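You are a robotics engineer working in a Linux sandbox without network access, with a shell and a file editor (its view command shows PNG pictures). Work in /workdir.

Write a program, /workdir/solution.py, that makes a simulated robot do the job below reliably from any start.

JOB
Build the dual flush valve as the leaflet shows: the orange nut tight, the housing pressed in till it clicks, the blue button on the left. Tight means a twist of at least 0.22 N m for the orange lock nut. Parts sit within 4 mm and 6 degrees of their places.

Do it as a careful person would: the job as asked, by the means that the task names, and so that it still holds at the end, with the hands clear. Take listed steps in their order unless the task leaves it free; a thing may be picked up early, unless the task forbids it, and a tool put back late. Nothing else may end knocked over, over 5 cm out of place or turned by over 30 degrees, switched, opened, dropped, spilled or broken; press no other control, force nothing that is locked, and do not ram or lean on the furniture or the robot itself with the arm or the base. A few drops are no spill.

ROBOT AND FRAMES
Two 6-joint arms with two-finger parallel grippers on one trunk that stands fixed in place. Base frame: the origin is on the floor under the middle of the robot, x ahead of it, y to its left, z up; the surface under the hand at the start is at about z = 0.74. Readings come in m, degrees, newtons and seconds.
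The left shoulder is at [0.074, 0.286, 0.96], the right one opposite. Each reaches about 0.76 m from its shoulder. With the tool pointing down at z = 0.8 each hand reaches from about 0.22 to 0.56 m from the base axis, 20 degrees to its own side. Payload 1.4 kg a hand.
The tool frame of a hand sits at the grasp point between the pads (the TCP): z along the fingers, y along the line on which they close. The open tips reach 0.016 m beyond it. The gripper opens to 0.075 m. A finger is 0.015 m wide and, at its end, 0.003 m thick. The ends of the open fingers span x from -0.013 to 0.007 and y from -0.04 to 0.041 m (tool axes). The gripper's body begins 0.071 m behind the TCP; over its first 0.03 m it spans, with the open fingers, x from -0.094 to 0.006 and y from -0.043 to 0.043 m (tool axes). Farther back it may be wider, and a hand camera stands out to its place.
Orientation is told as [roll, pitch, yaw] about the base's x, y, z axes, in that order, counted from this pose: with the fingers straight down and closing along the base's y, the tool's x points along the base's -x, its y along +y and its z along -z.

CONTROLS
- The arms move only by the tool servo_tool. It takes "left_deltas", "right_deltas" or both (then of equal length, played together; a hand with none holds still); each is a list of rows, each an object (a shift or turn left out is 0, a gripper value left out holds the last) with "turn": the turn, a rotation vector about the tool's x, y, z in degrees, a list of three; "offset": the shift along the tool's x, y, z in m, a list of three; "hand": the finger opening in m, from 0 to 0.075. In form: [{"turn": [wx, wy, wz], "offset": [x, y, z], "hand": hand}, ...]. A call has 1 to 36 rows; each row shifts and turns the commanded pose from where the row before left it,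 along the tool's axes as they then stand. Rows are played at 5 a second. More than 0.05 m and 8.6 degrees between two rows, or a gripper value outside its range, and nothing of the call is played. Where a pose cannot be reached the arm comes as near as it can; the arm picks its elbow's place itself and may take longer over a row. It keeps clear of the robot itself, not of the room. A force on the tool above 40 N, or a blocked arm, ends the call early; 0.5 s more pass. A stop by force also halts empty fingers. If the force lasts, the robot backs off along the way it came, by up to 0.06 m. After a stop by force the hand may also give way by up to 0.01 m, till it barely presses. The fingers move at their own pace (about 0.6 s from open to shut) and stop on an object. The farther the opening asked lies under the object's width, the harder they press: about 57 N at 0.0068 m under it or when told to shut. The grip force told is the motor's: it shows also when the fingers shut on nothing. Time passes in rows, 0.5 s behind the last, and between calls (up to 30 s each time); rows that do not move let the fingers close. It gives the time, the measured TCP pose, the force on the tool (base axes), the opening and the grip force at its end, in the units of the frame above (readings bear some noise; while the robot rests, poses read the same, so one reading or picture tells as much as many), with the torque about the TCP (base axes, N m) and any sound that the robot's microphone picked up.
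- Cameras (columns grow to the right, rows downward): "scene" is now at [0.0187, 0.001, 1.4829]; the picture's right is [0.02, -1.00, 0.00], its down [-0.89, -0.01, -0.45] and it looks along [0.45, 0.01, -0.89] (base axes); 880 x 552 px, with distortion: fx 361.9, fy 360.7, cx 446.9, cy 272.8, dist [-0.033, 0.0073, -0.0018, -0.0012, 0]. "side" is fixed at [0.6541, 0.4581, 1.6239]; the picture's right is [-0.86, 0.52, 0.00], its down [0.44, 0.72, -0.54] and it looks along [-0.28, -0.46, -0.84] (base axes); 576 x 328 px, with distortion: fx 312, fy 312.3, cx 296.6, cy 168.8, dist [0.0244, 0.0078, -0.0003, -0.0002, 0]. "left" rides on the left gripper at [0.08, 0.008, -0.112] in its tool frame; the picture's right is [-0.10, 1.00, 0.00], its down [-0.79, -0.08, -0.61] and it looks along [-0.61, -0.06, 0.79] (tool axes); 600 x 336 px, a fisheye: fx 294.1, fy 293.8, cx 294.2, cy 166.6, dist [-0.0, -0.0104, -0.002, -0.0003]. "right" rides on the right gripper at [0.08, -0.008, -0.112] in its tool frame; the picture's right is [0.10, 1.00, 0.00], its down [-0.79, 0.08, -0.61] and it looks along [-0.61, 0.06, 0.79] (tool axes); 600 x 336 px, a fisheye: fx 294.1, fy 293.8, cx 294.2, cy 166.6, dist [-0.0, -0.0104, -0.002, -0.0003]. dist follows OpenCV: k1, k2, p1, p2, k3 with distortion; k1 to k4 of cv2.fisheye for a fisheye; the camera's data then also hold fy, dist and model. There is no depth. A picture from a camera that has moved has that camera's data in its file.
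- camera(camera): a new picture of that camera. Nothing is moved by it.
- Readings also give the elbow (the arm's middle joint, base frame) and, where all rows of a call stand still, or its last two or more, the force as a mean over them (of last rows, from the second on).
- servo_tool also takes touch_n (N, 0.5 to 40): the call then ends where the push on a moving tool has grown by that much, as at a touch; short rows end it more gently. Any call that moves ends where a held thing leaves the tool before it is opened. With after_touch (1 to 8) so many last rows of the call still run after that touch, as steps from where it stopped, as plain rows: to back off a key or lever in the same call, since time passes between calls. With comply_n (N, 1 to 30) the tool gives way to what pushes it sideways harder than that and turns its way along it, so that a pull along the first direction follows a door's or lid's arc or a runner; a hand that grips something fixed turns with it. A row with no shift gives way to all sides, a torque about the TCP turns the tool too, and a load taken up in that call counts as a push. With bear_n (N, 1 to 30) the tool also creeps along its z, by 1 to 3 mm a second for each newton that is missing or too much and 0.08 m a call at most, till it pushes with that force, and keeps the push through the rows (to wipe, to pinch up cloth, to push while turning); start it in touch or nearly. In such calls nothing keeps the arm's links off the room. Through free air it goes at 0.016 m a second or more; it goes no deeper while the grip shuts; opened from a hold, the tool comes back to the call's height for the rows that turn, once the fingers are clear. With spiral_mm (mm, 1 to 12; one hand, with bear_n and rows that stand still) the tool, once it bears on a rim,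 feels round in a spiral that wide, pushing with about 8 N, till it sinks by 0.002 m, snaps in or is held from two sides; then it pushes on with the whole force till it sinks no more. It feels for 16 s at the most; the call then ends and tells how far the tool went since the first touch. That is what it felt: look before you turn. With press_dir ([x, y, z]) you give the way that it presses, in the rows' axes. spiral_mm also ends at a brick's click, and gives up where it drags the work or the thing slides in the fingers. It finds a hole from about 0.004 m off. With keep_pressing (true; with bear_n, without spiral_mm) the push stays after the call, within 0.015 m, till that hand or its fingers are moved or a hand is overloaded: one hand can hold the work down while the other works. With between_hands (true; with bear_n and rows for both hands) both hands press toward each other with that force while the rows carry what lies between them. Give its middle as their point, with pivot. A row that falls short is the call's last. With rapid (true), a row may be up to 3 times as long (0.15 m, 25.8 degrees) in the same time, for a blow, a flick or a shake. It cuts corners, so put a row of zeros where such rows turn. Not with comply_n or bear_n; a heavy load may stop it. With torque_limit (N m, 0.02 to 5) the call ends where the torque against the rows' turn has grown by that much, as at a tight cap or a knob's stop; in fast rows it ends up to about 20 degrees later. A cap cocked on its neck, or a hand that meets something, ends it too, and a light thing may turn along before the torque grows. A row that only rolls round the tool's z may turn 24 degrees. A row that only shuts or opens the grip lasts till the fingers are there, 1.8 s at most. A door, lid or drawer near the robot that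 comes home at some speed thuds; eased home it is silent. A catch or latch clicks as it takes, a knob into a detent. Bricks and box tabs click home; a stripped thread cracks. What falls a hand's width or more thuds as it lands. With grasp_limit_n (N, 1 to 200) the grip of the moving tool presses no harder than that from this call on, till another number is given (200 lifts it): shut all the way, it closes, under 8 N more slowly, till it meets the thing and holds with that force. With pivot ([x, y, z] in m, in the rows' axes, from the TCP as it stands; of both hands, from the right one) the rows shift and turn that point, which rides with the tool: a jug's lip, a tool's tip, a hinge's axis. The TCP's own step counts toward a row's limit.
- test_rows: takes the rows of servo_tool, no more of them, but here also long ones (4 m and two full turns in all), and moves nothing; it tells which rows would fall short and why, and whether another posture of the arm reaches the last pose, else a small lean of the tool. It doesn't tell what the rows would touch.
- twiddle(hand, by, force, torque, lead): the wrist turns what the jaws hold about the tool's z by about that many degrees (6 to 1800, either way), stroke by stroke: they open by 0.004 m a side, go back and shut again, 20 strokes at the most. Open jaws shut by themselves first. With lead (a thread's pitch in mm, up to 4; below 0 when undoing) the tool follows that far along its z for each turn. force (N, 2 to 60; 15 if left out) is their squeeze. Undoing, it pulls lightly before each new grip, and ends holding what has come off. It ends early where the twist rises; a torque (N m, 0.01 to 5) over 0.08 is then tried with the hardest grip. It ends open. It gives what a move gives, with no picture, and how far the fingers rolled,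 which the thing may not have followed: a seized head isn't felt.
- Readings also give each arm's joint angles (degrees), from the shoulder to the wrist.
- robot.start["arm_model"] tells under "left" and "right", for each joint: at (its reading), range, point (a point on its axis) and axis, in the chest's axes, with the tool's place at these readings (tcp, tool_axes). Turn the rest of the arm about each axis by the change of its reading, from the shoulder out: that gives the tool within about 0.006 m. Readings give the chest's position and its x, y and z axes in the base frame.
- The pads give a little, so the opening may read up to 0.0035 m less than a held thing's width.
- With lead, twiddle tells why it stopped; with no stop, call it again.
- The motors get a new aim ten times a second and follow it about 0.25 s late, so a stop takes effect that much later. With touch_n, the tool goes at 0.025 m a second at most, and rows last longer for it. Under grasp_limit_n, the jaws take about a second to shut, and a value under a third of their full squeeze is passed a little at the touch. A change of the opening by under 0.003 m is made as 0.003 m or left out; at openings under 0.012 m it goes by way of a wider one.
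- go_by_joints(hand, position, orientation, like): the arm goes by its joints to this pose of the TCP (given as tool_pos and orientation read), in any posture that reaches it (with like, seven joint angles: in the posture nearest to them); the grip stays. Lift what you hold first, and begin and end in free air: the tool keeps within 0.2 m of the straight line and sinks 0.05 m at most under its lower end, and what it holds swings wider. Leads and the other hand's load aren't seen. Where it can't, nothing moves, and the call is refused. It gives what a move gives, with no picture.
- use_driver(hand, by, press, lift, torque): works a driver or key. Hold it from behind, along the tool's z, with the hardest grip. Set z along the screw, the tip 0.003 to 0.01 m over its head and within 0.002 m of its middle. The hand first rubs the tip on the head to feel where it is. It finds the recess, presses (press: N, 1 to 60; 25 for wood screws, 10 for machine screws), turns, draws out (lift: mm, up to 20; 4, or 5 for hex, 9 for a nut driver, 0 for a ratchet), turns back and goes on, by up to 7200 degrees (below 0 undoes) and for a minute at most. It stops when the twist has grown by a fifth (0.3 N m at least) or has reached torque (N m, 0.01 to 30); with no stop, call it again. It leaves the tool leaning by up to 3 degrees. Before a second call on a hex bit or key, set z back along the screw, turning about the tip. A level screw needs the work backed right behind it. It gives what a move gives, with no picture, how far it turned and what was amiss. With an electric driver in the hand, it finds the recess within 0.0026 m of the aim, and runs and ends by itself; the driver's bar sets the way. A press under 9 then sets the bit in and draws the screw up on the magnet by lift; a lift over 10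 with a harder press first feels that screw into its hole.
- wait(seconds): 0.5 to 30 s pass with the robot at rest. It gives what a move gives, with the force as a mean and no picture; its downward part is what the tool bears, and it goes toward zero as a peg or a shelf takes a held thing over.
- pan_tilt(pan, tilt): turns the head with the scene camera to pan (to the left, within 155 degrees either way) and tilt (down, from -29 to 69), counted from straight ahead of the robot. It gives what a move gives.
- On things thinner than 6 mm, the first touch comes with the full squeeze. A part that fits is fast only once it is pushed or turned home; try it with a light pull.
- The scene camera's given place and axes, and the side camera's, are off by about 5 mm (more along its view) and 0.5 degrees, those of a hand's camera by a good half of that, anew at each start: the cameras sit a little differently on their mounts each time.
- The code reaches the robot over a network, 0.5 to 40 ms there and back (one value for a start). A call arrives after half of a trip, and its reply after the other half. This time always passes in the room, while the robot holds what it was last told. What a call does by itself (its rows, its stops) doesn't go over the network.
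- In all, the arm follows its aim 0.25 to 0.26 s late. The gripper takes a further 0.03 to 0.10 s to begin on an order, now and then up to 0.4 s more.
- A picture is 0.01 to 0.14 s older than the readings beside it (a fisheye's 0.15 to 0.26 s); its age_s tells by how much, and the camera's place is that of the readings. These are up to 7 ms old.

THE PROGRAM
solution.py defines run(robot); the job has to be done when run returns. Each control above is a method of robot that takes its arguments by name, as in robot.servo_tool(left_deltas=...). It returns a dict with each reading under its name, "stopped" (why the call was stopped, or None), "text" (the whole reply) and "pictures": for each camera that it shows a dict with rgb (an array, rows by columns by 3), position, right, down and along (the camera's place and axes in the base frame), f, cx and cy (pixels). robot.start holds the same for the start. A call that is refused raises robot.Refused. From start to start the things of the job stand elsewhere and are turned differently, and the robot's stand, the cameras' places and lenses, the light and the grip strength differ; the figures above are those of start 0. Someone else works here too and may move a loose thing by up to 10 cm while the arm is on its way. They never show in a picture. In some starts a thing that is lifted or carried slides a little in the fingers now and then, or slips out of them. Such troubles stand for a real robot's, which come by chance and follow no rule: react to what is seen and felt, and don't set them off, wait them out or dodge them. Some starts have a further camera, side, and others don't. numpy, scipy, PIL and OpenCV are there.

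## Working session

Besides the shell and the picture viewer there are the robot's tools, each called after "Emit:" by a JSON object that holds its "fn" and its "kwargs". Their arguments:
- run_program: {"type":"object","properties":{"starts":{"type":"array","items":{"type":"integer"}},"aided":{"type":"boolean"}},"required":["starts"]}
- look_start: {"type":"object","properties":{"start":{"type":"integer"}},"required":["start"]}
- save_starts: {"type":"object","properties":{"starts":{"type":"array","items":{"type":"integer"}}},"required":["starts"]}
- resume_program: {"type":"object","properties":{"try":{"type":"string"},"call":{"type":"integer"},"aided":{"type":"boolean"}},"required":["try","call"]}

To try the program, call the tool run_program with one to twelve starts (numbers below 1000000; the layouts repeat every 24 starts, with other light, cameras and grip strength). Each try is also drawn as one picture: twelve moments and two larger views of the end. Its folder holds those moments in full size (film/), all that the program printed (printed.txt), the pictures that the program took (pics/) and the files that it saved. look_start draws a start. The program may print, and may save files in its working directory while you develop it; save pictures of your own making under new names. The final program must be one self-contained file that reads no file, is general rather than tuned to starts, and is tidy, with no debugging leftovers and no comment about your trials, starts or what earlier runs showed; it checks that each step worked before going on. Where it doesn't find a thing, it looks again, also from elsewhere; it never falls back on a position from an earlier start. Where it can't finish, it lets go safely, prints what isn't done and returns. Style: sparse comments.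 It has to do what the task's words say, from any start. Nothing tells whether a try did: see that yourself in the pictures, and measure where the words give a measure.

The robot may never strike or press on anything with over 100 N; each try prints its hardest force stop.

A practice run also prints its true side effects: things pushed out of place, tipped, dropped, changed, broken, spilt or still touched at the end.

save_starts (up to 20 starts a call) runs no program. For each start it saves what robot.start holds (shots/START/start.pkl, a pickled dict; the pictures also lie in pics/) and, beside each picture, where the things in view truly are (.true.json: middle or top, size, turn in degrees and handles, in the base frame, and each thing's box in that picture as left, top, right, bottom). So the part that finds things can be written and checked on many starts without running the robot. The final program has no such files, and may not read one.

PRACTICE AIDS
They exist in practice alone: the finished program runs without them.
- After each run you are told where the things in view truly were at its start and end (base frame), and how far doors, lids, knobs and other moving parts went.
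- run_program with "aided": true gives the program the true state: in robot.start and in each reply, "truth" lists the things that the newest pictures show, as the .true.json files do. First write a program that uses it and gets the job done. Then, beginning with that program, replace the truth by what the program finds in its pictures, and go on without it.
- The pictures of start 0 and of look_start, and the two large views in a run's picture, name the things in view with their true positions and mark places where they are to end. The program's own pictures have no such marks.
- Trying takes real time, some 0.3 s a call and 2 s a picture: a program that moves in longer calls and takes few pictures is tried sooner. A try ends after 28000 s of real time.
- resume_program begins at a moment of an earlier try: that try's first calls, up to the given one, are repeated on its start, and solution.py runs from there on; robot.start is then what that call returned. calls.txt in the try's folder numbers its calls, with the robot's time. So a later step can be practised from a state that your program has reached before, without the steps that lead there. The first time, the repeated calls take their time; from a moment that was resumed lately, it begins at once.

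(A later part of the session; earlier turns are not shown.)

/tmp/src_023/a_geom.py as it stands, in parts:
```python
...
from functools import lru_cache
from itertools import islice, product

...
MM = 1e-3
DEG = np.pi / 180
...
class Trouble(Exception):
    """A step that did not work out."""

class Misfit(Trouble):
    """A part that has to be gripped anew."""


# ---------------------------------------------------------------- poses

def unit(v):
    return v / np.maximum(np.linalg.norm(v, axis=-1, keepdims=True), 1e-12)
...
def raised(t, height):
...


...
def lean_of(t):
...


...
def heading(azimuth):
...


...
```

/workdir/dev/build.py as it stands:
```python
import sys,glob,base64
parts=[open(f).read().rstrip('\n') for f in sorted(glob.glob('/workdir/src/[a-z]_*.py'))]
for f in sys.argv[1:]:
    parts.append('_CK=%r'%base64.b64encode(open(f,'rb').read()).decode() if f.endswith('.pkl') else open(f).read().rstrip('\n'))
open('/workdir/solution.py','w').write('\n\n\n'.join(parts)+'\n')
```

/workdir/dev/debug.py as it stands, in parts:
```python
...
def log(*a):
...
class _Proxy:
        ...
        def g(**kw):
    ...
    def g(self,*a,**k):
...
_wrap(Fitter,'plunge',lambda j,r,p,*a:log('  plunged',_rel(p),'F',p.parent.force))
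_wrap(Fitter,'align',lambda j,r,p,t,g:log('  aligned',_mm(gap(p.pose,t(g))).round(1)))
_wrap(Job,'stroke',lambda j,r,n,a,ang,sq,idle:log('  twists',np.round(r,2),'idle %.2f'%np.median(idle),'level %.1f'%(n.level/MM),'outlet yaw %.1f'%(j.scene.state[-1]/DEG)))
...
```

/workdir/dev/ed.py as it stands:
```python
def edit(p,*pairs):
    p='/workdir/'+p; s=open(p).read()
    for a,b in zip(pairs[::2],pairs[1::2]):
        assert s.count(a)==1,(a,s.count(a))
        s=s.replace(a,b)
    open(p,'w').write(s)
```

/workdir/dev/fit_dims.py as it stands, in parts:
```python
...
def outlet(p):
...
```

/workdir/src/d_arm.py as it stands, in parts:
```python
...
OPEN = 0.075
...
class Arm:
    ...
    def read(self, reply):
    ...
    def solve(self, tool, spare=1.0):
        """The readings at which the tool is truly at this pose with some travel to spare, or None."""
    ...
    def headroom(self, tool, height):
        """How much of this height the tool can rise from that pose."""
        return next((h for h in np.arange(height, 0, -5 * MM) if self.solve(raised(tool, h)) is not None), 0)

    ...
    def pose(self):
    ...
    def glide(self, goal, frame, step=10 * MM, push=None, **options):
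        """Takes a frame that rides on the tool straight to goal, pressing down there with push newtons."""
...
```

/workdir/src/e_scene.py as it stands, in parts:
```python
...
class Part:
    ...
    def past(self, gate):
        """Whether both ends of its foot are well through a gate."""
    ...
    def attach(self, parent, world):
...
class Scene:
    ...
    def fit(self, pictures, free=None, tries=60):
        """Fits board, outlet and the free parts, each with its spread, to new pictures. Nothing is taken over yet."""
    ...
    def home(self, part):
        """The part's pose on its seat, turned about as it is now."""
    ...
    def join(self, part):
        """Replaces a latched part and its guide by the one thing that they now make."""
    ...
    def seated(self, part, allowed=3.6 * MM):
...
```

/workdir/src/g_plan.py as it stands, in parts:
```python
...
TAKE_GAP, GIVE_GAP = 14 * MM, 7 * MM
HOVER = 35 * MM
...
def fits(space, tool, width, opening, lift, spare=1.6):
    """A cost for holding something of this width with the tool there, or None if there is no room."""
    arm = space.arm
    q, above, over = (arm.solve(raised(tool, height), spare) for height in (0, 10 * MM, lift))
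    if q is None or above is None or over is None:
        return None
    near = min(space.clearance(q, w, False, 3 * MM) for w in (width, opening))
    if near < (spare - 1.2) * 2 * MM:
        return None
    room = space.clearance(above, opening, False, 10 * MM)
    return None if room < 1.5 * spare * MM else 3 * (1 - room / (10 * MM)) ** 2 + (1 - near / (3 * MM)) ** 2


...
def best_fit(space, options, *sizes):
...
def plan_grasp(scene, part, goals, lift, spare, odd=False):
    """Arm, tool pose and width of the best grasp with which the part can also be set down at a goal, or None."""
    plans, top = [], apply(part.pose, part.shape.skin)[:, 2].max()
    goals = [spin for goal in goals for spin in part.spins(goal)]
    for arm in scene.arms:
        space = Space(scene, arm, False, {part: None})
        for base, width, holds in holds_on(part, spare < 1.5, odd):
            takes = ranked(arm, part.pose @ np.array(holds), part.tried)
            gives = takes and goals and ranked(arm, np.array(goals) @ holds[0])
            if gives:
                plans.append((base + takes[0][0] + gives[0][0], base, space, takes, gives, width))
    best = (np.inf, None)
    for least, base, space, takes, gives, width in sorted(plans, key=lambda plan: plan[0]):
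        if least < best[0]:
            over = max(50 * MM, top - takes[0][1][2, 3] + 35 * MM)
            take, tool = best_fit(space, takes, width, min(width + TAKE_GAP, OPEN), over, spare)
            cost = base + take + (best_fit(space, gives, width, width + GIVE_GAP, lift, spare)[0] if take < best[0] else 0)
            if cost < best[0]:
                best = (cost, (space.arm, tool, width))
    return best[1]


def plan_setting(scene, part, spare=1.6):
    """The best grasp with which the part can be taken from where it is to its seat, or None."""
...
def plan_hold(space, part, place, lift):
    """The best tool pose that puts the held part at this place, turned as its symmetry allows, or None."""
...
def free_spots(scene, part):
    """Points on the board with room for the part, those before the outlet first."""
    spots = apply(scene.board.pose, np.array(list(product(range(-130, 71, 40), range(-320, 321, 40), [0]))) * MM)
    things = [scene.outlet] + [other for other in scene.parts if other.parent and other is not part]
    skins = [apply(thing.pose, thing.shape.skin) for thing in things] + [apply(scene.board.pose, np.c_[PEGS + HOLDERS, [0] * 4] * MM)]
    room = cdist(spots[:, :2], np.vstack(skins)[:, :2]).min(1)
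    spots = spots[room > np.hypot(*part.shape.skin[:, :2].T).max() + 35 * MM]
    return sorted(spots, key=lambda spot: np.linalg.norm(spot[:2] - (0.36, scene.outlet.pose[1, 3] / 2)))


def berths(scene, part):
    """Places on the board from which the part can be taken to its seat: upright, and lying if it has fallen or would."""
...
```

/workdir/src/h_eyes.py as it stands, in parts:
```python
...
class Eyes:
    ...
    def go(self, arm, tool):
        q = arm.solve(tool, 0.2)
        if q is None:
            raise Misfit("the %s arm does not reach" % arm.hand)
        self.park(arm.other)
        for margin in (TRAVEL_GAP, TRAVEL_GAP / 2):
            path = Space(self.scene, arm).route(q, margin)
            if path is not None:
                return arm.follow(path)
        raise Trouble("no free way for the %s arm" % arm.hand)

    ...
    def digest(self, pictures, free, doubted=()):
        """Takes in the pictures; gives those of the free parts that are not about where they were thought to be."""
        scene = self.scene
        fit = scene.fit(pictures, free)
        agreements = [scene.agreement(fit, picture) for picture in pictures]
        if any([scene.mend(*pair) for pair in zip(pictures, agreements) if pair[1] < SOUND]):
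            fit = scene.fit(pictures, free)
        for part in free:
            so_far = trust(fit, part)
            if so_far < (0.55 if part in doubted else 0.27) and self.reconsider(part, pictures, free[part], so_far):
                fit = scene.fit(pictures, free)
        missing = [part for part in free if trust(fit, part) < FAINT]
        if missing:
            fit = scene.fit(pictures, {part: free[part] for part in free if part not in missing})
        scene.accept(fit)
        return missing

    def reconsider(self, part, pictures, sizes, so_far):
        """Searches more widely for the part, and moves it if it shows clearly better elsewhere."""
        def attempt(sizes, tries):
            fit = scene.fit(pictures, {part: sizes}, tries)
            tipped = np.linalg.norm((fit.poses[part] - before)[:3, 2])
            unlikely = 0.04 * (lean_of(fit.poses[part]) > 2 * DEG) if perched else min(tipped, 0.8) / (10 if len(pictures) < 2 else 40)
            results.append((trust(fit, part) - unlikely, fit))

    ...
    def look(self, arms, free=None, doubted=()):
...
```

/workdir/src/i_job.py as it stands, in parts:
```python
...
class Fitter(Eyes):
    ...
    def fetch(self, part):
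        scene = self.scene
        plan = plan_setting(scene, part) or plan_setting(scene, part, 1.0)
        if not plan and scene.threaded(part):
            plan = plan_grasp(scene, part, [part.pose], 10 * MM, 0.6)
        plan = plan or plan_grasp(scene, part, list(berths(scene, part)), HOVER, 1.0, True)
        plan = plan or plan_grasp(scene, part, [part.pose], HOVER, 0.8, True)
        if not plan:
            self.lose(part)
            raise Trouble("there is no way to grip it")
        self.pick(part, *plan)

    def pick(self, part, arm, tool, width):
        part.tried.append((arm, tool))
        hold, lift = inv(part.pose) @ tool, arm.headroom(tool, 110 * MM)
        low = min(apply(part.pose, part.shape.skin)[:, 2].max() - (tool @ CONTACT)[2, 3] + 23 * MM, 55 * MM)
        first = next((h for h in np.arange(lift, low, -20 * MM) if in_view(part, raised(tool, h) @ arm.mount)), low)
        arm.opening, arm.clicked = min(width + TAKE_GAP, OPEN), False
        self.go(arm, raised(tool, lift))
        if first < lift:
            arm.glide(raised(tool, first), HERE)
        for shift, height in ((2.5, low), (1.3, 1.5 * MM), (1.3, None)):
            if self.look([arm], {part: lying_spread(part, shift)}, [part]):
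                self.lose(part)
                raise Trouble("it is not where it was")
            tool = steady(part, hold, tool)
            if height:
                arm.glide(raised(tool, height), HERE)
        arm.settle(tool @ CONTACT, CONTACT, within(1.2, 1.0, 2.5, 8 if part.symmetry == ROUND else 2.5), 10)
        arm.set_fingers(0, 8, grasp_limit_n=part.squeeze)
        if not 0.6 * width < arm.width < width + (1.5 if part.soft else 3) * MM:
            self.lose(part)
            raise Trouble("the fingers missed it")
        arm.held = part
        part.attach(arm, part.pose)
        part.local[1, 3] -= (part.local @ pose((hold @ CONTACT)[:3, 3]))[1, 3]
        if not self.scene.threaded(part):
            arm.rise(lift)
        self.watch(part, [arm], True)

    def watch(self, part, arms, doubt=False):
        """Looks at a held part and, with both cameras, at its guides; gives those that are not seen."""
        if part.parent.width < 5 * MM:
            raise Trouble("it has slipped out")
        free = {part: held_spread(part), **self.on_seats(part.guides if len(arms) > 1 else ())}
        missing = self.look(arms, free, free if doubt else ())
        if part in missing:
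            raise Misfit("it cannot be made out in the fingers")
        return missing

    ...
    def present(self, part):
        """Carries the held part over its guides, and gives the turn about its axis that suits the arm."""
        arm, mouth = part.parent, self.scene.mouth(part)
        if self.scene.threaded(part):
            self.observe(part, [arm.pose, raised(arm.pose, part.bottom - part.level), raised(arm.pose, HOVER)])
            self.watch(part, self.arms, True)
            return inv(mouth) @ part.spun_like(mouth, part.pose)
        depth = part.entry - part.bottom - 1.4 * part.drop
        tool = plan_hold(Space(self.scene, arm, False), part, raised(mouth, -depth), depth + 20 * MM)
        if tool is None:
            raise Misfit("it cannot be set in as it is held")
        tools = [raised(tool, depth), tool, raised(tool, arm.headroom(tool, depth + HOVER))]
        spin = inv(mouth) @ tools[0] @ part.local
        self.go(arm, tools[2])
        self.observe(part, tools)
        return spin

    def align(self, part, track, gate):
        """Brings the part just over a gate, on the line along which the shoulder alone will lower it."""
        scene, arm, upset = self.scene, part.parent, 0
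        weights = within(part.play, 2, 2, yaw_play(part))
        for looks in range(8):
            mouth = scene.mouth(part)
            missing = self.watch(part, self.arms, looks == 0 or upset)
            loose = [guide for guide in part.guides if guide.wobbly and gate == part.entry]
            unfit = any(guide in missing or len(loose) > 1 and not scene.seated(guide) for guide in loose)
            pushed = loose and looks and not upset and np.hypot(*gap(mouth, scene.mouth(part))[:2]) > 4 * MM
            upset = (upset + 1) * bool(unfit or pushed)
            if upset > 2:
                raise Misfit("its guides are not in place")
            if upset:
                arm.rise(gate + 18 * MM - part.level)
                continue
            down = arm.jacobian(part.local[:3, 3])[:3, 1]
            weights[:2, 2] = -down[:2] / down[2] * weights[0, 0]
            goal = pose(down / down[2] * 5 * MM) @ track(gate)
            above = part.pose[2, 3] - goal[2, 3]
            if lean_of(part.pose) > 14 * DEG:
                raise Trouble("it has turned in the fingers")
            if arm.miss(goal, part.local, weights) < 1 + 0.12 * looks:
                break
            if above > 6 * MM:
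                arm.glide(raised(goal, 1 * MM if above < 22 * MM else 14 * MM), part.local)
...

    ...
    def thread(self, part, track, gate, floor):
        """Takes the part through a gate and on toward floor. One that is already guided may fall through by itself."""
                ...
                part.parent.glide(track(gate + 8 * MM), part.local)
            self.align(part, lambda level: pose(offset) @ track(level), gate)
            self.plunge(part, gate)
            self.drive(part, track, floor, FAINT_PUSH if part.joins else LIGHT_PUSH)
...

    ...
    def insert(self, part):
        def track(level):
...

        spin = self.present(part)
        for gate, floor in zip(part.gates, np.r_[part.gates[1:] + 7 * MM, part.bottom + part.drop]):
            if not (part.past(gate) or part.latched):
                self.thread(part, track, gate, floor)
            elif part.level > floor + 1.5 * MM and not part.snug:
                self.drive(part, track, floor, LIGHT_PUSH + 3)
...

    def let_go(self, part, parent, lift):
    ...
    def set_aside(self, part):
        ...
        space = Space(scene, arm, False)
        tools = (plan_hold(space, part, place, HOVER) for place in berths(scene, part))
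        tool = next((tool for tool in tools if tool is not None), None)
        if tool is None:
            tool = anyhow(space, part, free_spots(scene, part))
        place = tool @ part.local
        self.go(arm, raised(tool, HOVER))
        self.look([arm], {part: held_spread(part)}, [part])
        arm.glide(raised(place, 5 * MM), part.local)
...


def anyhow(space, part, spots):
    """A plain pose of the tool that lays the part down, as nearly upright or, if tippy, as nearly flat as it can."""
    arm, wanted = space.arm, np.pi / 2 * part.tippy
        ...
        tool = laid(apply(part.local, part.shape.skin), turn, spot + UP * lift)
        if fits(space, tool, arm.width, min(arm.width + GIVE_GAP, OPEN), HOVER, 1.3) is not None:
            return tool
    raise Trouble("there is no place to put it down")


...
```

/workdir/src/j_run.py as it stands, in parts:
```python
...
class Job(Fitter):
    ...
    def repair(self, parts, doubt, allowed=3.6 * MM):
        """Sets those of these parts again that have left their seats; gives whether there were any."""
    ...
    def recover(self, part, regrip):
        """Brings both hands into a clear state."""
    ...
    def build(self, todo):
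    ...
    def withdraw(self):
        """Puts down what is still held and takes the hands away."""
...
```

```bash
cd /workdir; cp -r src src_bak_024; cat > /tmp/e1.py <<'EOF'
exec(open('/workdir/dev/ed.py').read())
edit('src/a_geom.py', 'from itertools import islice, product', 'from itertools import chain, islice, product')
edit('src/d_arm.py', '''        """How much of this height the tool can rise from that pose."""
        return next((h for h in np.arange(height, 0, -5 * MM) if self.solve(raised(tool, h)) is not None), 0)''',
'''        """How much of this height the tool can rise from that pose; far only while the elbow stays well bent."""
        heights = np.arange(height, 0, -5 * MM)
        return next((h for h in heights if self.solve(raised(tool, h), 1.7 if h > 55 * MM else 1) is not None), 0)''')
edit('src/g_plan.py', '''    """Arm, tool pose and width of the best grasp with which the part can also be set down at a goal, or None."""''',
'''    """Arm, tool pose, width and opening of the best grasp with which the part can also be set down at a goal, or None."""''',
'''            take, tool = best_fit(space, takes, width, min(width + TAKE_GAP, OPEN), over, spare)''',
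'''            opening = min(width + (TAKE_GAP if spare >= 0.9 else GIVE_GAP), OPEN)
            take, tool = best_fit(space, takes, width, opening, over, spare)''',
'''(space.arm, tool, width))''', '''(space.arm, tool, width, opening))''',
'''    """Points on the board with room for the part, those before the outlet first."""''',
'''    """Points on the board with room for the part, the roomy ones before the outlet first."""''',
'''    room = cdist(spots[:, :2], np.vstack(skins)[:, :2]).min(1)
    spots = spots[room > np.hypot(*part.shape.skin[:, :2].T).max() + 35 * MM]
    return sorted(spots, key=lambda spot: np.linalg.norm(spot[:2] - (0.36, scene.outlet.pose[1, 3] / 2)))''',
'''    room = cdist(spots[:, :2], np.vstack(skins)[:, :2]).min(1) - np.hypot(*part.shape.skin[:, :2].T).max()
    costs = np.linalg.norm(spots[:, :2] - (0.36, scene.outlet.pose[1, 3] / 2), axis=1) + 10 * np.maximum(35 * MM - room, 0)
    return [spots[i] for i in np.argsort(costs) if room[i] > 10 * MM]''')
edit('src/h_eyes.py', '''            if so_far < (0.55 if part in doubted else 0.27) and self.reconsider(part, pictures, free[part], so_far):''',
'''            enough = 0.55 if part in doubted else 0 if part.tippy and part.parent is scene.outlet else 0.27
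            if so_far < enough and self.reconsider(part, pictures, free[part], so_far):''',
'''            unlikely = 0.04 * (lean_of(fit.poses[part]) > 2 * DEG) if perched else min(tipped, 0.8) / (10 if len(pictures) < 2 else 40)''',
'''            unlikely = 0.04 * (lean_of(fit.poses[part]) > 2 * DEG) if perched else 0.03 * (tipped > 8 * DEG) + min(tipped, 0.8) / 10''')
edit('src/i_job.py', '''    def pick(self, part, arm, tool, width):''', '''    def pick(self, part, arm, tool, width, opening):''',
'''min(width + TAKE_GAP, OPEN), False''', '''opening, False''',
'''        plan = plan or plan_grasp(scene, part, [part.pose], HOVER, 0.8, True)''',
'''        plan = plan or plan_setting(scene, part, 0.8) or plan_grasp(scene, part, [part.pose], HOVER, 0.8, True)''',
'''    def watch(self, part, arms, doubt=False):''', '''    def watch(self, part, arms, doubt=False, untouched=()):''',
'''        missing = self.look(arms, free, free if doubt else ())''',
'''        missing = self.look(arms, free, [thing for thing in free if doubt and thing not in untouched])''',
'''raised(tool, arm.headroom(tool, depth + HOVER))]''', '''raised(tool, max(arm.headroom(tool, depth + HOVER), depth + 20 * MM))]''',
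'''    def align(self, part, track, gate):''', '''    def align(self, part, track, gate, tries):''',
'''        for looks in range(8):
            mouth = scene.mouth(part)
            missing = self.watch(part, self.arms, looks == 0 or upset)
            loose = [guide for guide in part.guides if guide.wobbly and gate == part.entry]
            unfit = any(guide in missing or len(loose) > 1 and not scene.seated(guide) for guide in loose)
''', '''        untouched = [guide for guide in part.guides if guide.tippy and not tries]
        loose = [guide for guide in part.guides if guide.wobbly and gate == part.entry and guide not in untouched]
        for looks in range(8):
            mouth = scene.mouth(part)
            missing = self.watch(part, self.arms, looks == 0 or upset, untouched)
            unfit = loose and all(guide in missing for guide in loose) or any(g.tippy and not scene.seated(g) for g in loose)
''',
'''track(level), gate)
''', '''track(level), gate, tries)
''',
'''np.r_[part.gates[1:] + 7 * MM, part.bottom + part.drop]):
            if not (part.past(gate) or part.latched):
                self.thread(part, track, gate, floor)
''', '''np.r_[part.gates[1:] + 4 * MM, part.bottom + part.drop]):
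            if not (part.past(gate) or part.latched):
                self.thread(part, track, gate, floor)
                break
''',
'''        tools = (plan_hold(space, part, place, HOVER) for place in berths(scene, part))
        tool = next((tool for tool in tools if tool is not None), None)
        if tool is None:
            tool = anyhow(space, part, free_spots(scene, part))
        place = tool @ part.local
        self.go(arm, raised(tool, HOVER))
''', '''        handy = (plan_hold(space, part, place, HOVER) for place in berths(scene, part))
        for tool in chain(islice((tool for tool in handy if tool is not None), 6), anyhow(space, part, free_spots(scene, part))):
            with suppress(Blocked):
                self.go(arm, raised(tool, HOVER))
                break
        else:
            raise Trouble("there is no place to put it down")
        place = tool @ part.local
''',
'''    """A plain pose of the tool that lays the part down, as nearly upright or, if tippy, as nearly flat as it can."""''',
'''    """Plain poses of the tool that lay the part down, as nearly upright or, if tippy, as nearly flat as they can."""''',
'''        if fits(space, tool, arm.width, min(arm.width + GIVE_GAP, OPEN), HOVER, 1.3) is not None:
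            return tool
    raise Trouble("there is no place to put it down")
''', '''        if fits(space, tool, arm.width, min(arm.width + GIVE_GAP, OPEN), HOVER, 1.3) is not None:
            yield tool
''')
edit('src/a_geom.py', '''class Misfit(Trouble):
    """A part that has to be gripped anew."""
''', '''class Misfit(Trouble):
    """A part that has to be gripped anew."""


class Blocked(Trouble):
    """A place to which no free way leads."""
''')
edit('src/h_eyes.py', '''raise Trouble("no free way for''', '''raise Blocked("no free way for''')
EOF
python /tmp/e1.py; grep -n "no free way\|TROUBLE" runs/024_start87/log.txt | head -20; cat dev/dry.py | head -70
```

```text
512: 489  894s TROUBLE no free way for the left arm
515: 489  894s TROUBLE no free way for the left arm
526:    raise Trouble("no free way for the %s arm" % arm.hand)
527:<run_path>.Trouble: no free way for the left arm
552:    raise Trouble("no free way for the %s arm" % arm.hand)
553:<run_path>.Trouble: no free way for the left arm
"""Dry run of the logic with ideal kinematics and no vision."""
import os,sys; os.makedirs('/tmp/dry',exist_ok=True); os.chdir('/workdir')
exec(open('/workdir/dev/t3.py').read().split('for s in map')[0])
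from fake import Fake
truths={s:truth(s) for s in map(int,sys.argv[1:])}
os.makedirs('/tmp/dry/%d'%os.getpid(),exist_ok=True); os.chdir('/tmp/dry/%d'%os.getpid())
exec(open('/workdir/dev/debug.py').read())
Eyes.shoot=lambda j,arms:[]
Scene.fit_mount=lambda *a:True
Scene.shoot=lambda *a:None
def _identify(j,pics,wanted):
    sc=j.scene; T=truths[S]; P={p.name:p for p in sc.parts}
    for t in T:
        p=P.get(NAMES.get(t['name'],t['name']))
        if p and not p.parent: p.attach(sc.board,upright((*t['centre'][:2],.74 if t['foot_top_z'][0]<.745 and t['tilt']<2 else .749),(t['yaw']+90)*DEG))
    for p,h in zip(sc.parts[6:8],HOLDERS):
        if not p.parent: p.attach(sc.board,sc.board.pose@pose((h[0]*MM,h[1]*MM,0)))
Eyes.identify=_identify
_i3=Eyes.__init__
def _i4(j,robot):
    _i3(j,robot); j.lost=set(); o=[t for t in truths[S] if 'outlet' in t['name']]; o=o[0]['centre'] if o else (.51,-.07); j.scene.state[-6:]=[o[0],o[1],0]*2
Eyes.__init__=_i4
trust=lambda f,p:0.5
_overlay=lambda f:None
LAG*=1e-3
_drive=Fitter.drive
Fitter.drive=lambda j,p,t,f,h:_drive(j,p,t,max(f,p.bottom) if h>10 else f,h)
class F(Fake):
    def reply(s):
        r=Fake.reply(s); j=_S['job']
        for h in HANDS:
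            r[h+'_grasp_force']=0
            if s.w[h]==0: r[h+'_grip_width']=_S.get('w',0.02)
            nut=j.parts[5]
            if nut.parent and nut.level<NUT_HOME+.3*MM: _S['tw']=_S.get('tw',0)+.02; r[h+'_wrist_torque']=[0,0,_S['tw']]
        hs=[p for p in j.parts if p.joins]
        if hs and isinstance(hs[0].parent,Arm):
            a=hs[0].parent; q=inverse(a.hand,s.T[a.hand]); t=a.true(q)@hs[0].local
            if t[2,3]-BOARD_Z<hs[0].bottom+.3*MM and np.linalg.norm((t-j.scene.outlet.pose)[:2,3])<.005: r['text']='heard: snap'
        return r
    def go_by_joints(s,**k): return s.reply()
_wrap(Fitter,'pick',None,lambda j,p,a,t,w:_S.update(w=w))
for S in truths:
    if os.path.exists('log.txt'): os.remove('log.txt')
    _S.update(n=0,tw=0); t0=time.time(); run(F(globals(),r.start)); print(S,'calls',_S['n'],'%.0fs'%(time.time()-t0)); os.rename('log.txt','../log%d.txt'%S)
```

```bash
cd /workdir; cat > /tmp/e2.py <<'EOF'
exec(open('/workdir/dev/ed.py').read())
edit('src/i_job.py', '''        handy = (plan_hold(space, part, place, HOVER) for place in berths(scene, part))
        for tool in chain(islice((tool for tool in handy if tool is not None), 6), anyhow(space, part, free_spots(scene, part))):
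''', '''        tools = (plan_hold(space, part, place, HOVER) for place in berths(scene, part))
        handy = islice((tool for tool in tools if tool is not None), 6)
        for tool in islice(chain(handy, anyhow(space, part, free_spots(scene, part))), 24):
''')
edit('dev/dry.py', 'lambda j,p,a,t,w:', 'lambda j,p,a,t,w,o:')
EOF
python /tmp/e2.py
cat > dev/m7.py <<'EOF'
def _main(job):
    todo=[p.name for p in job.parts]
    try:
        job.build(todo); print("The valve is built."); log('BUILT')
        top=job.parts[-3]; s=job.scene.robot.start
        ang=(int(abs(s['left_tool_pos'][0]+s['right_tool_pos'][1])*1e4+.5)%8)*np.pi/4; log('SHOVE',ang/DEG)
        try:
            job.fetch(top); arm=top.parent
            arm.glide(pose(heading(ang)*9*MM)@top.pose,top.local); job.let_go(top,job.scene.outlet,.07); top.attach(job.scene.outlet,job.scene.home(top))
        except Trouble: job.recover(top,True)
        log('RECHECK')
        if all(job.repair(job.parts[-3:], True, allowed * MM) for allowed in (2.4, 2.8, 3.2, 3.6)): print('DID NOT STAY')
        print('Rechecked.')
    except Trouble as trouble:
        print("Stopped: %s. Not done: %s." % (trouble, ", ".join(todo)))
    job.withdraw()
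EOF
python dev/build.py dev/debug.py dev/m7.py; nproc; (for s in "0 3" "5 7" "13 17" "18 20"; do python dev/dry.py $s 2>&1 | tail -8 & done; wait)
```

```text
2
  File "<string>", line 26, in g
  File "/workdir/src/i_job.py", line 178, in thread
    self.align(part, lambda level: pose(offset) @ track(level), gate, tries)
    ~~~~~~~~~~^^^^^^^^^^^^^^^^^^^^^^^^^^^^^^^^^^^^^^^^^^^^^^^^^^^^^^^^^^^^^^
  File "<string>", line 27, in g
TypeError: <lambda>() takes 5 positional arguments but 6 were given

7 calls 31 5s
  File "<string>", line 26, in g
  File "/workdir/src/i_job.py", line 178, in thread
    self.align(part, lambda level: pose(offset) @ track(level), gate, tries)
    ~~~~~~~~~~^^^^^^^^^^^^^^^^^^^^^^^^^^^^^^^^^^^^^^^^^^^^^^^^^^^^^^^^^^^^^^
  File "<string>", line 27, in g
TypeError: <lambda>() takes 5 positional arguments but 6 were given

3 calls 40 5s
  File "<string>", line 26, in g
  File "/workdir/src/i_job.py", line 178, in thread
    self.align(part, lambda level: pose(offset) @ track(level), gate, tries)
    ~~~~~~~~~~^^^^^^^^^^^^^^^^^^^^^^^^^^^^^^^^^^^^^^^^^^^^^^^^^^^^^^^^^^^^^^
  File "<string>", line 27, in g
TypeError: <lambda>() takes 5 positional arguments but 6 were given

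20 calls 41 5s
  File "<string>", line 26, in g
  File "/workdir/src/i_job.py", line 178, in thread
    self.align(part, lambda level: pose(offset) @ track(level), gate, tries)
    ~~~~~~~~~~^^^^^^^^^^^^^^^^^^^^^^^^^^^^^^^^^^^^^^^^^^^^^^^^^^^^^^^^^^^^^^
  File "<string>", line 27, in g
TypeError: <lambda>() takes 5 positional arguments but 6 were given

17 calls 40 5s
```

```bash
cd /workdir; sed -i "s/_wrap(Fitter,'align',lambda j,r,p,t,g:/_wrap(Fitter,'align',lambda j,r,p,t,g,n:/" dev/debug.py; python dev/build.py dev/debug.py dev/m7.py; (for s in "0 3 13 17" "5 7 18 20"; do python dev/dry.py $s 2>&1 | tail -16 | cut -c1-150 & done; wait)
```

```text
The nut is tight: 6.82 N m beyond the idle twist.
The valve is built.
0 calls 551 26s
The nut is tight: 6.78 N m beyond the idle twist.
The valve is built.
3 calls 549 27s
The nut is tight: 7.16 N m beyond the idle twist.
The valve is built.
13 calls 546 26s
The nut is tight: 6.40 N m beyond the idle twist.
The valve is built.
17 calls 514 24s
The nut is tight: 6.38 N m beyond the idle twist.
The bridge: it cannot be set in as it is held.
The valve is built.
5 calls 523 31s
The nut is tight: 6.50 N m beyond the idle twist.
The bridge: it cannot be set in as it is held.
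The valve is built.
7 calls 536 29s
The nut is tight: 6.38 N m beyond the idle twist.
The valve is built.
18 calls 504 24s
The nut is tight: 7.72 N m beyond the idle twist.
The valve is built.
20 calls 565 24s
```

```bash
cd /workdir; grep -n "bridge" /tmp/dry/log5.txt | grep "PICK\|FETCH\|PRESENT\|SET_ASIDE\|TROUBLE\|DONE" | cut -c1-150 | head -20; grep -c "" /tmp/dry/log5.txt; grep "TROUBLE" runs/023_start53/log.txt runs/023_start55/log.txt | cut -c1-120
```

```text
787: 406    0s FETCH bridge
788: 406    0s PICK bridge right [[ 0.58 -0.21  0.77] az -77 t -0] 0.0320 0.0460
807: 413    0s PRESENT bridge
810: 413    0s SET_ASIDE bridge
832: 426    0s FETCH bridge
833: 426    0s PICK bridge left [[0.33 0.01 0.77] az -90 t 10] 0.0320 0.0460
852: 434    0s PRESENT bridge
894: 445    0s DONE bridge [  0.    0.  140.6   0.    0.  180. ] off 0.0  cpu 25 real 25
950: 469    0s PRESENT bridge with housing
967: 472    0s DONE bridge with housing [  0.    0.  140.6   0.    0.    0. ] off 0.0  cpu 27 real 27
1106
runs/023_start53/log.txt: 651 1253s TROUBLE there is no way to grip it
runs/023_start53/log.txt: 714 1433s TROUBLE it cannot be set in as it is held
runs/023_start53/log.txt:1547 2452s TROUBLE it does not go in
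runs/023_start55/log.txt:1448 2273s TROUBLE it does not go in
```

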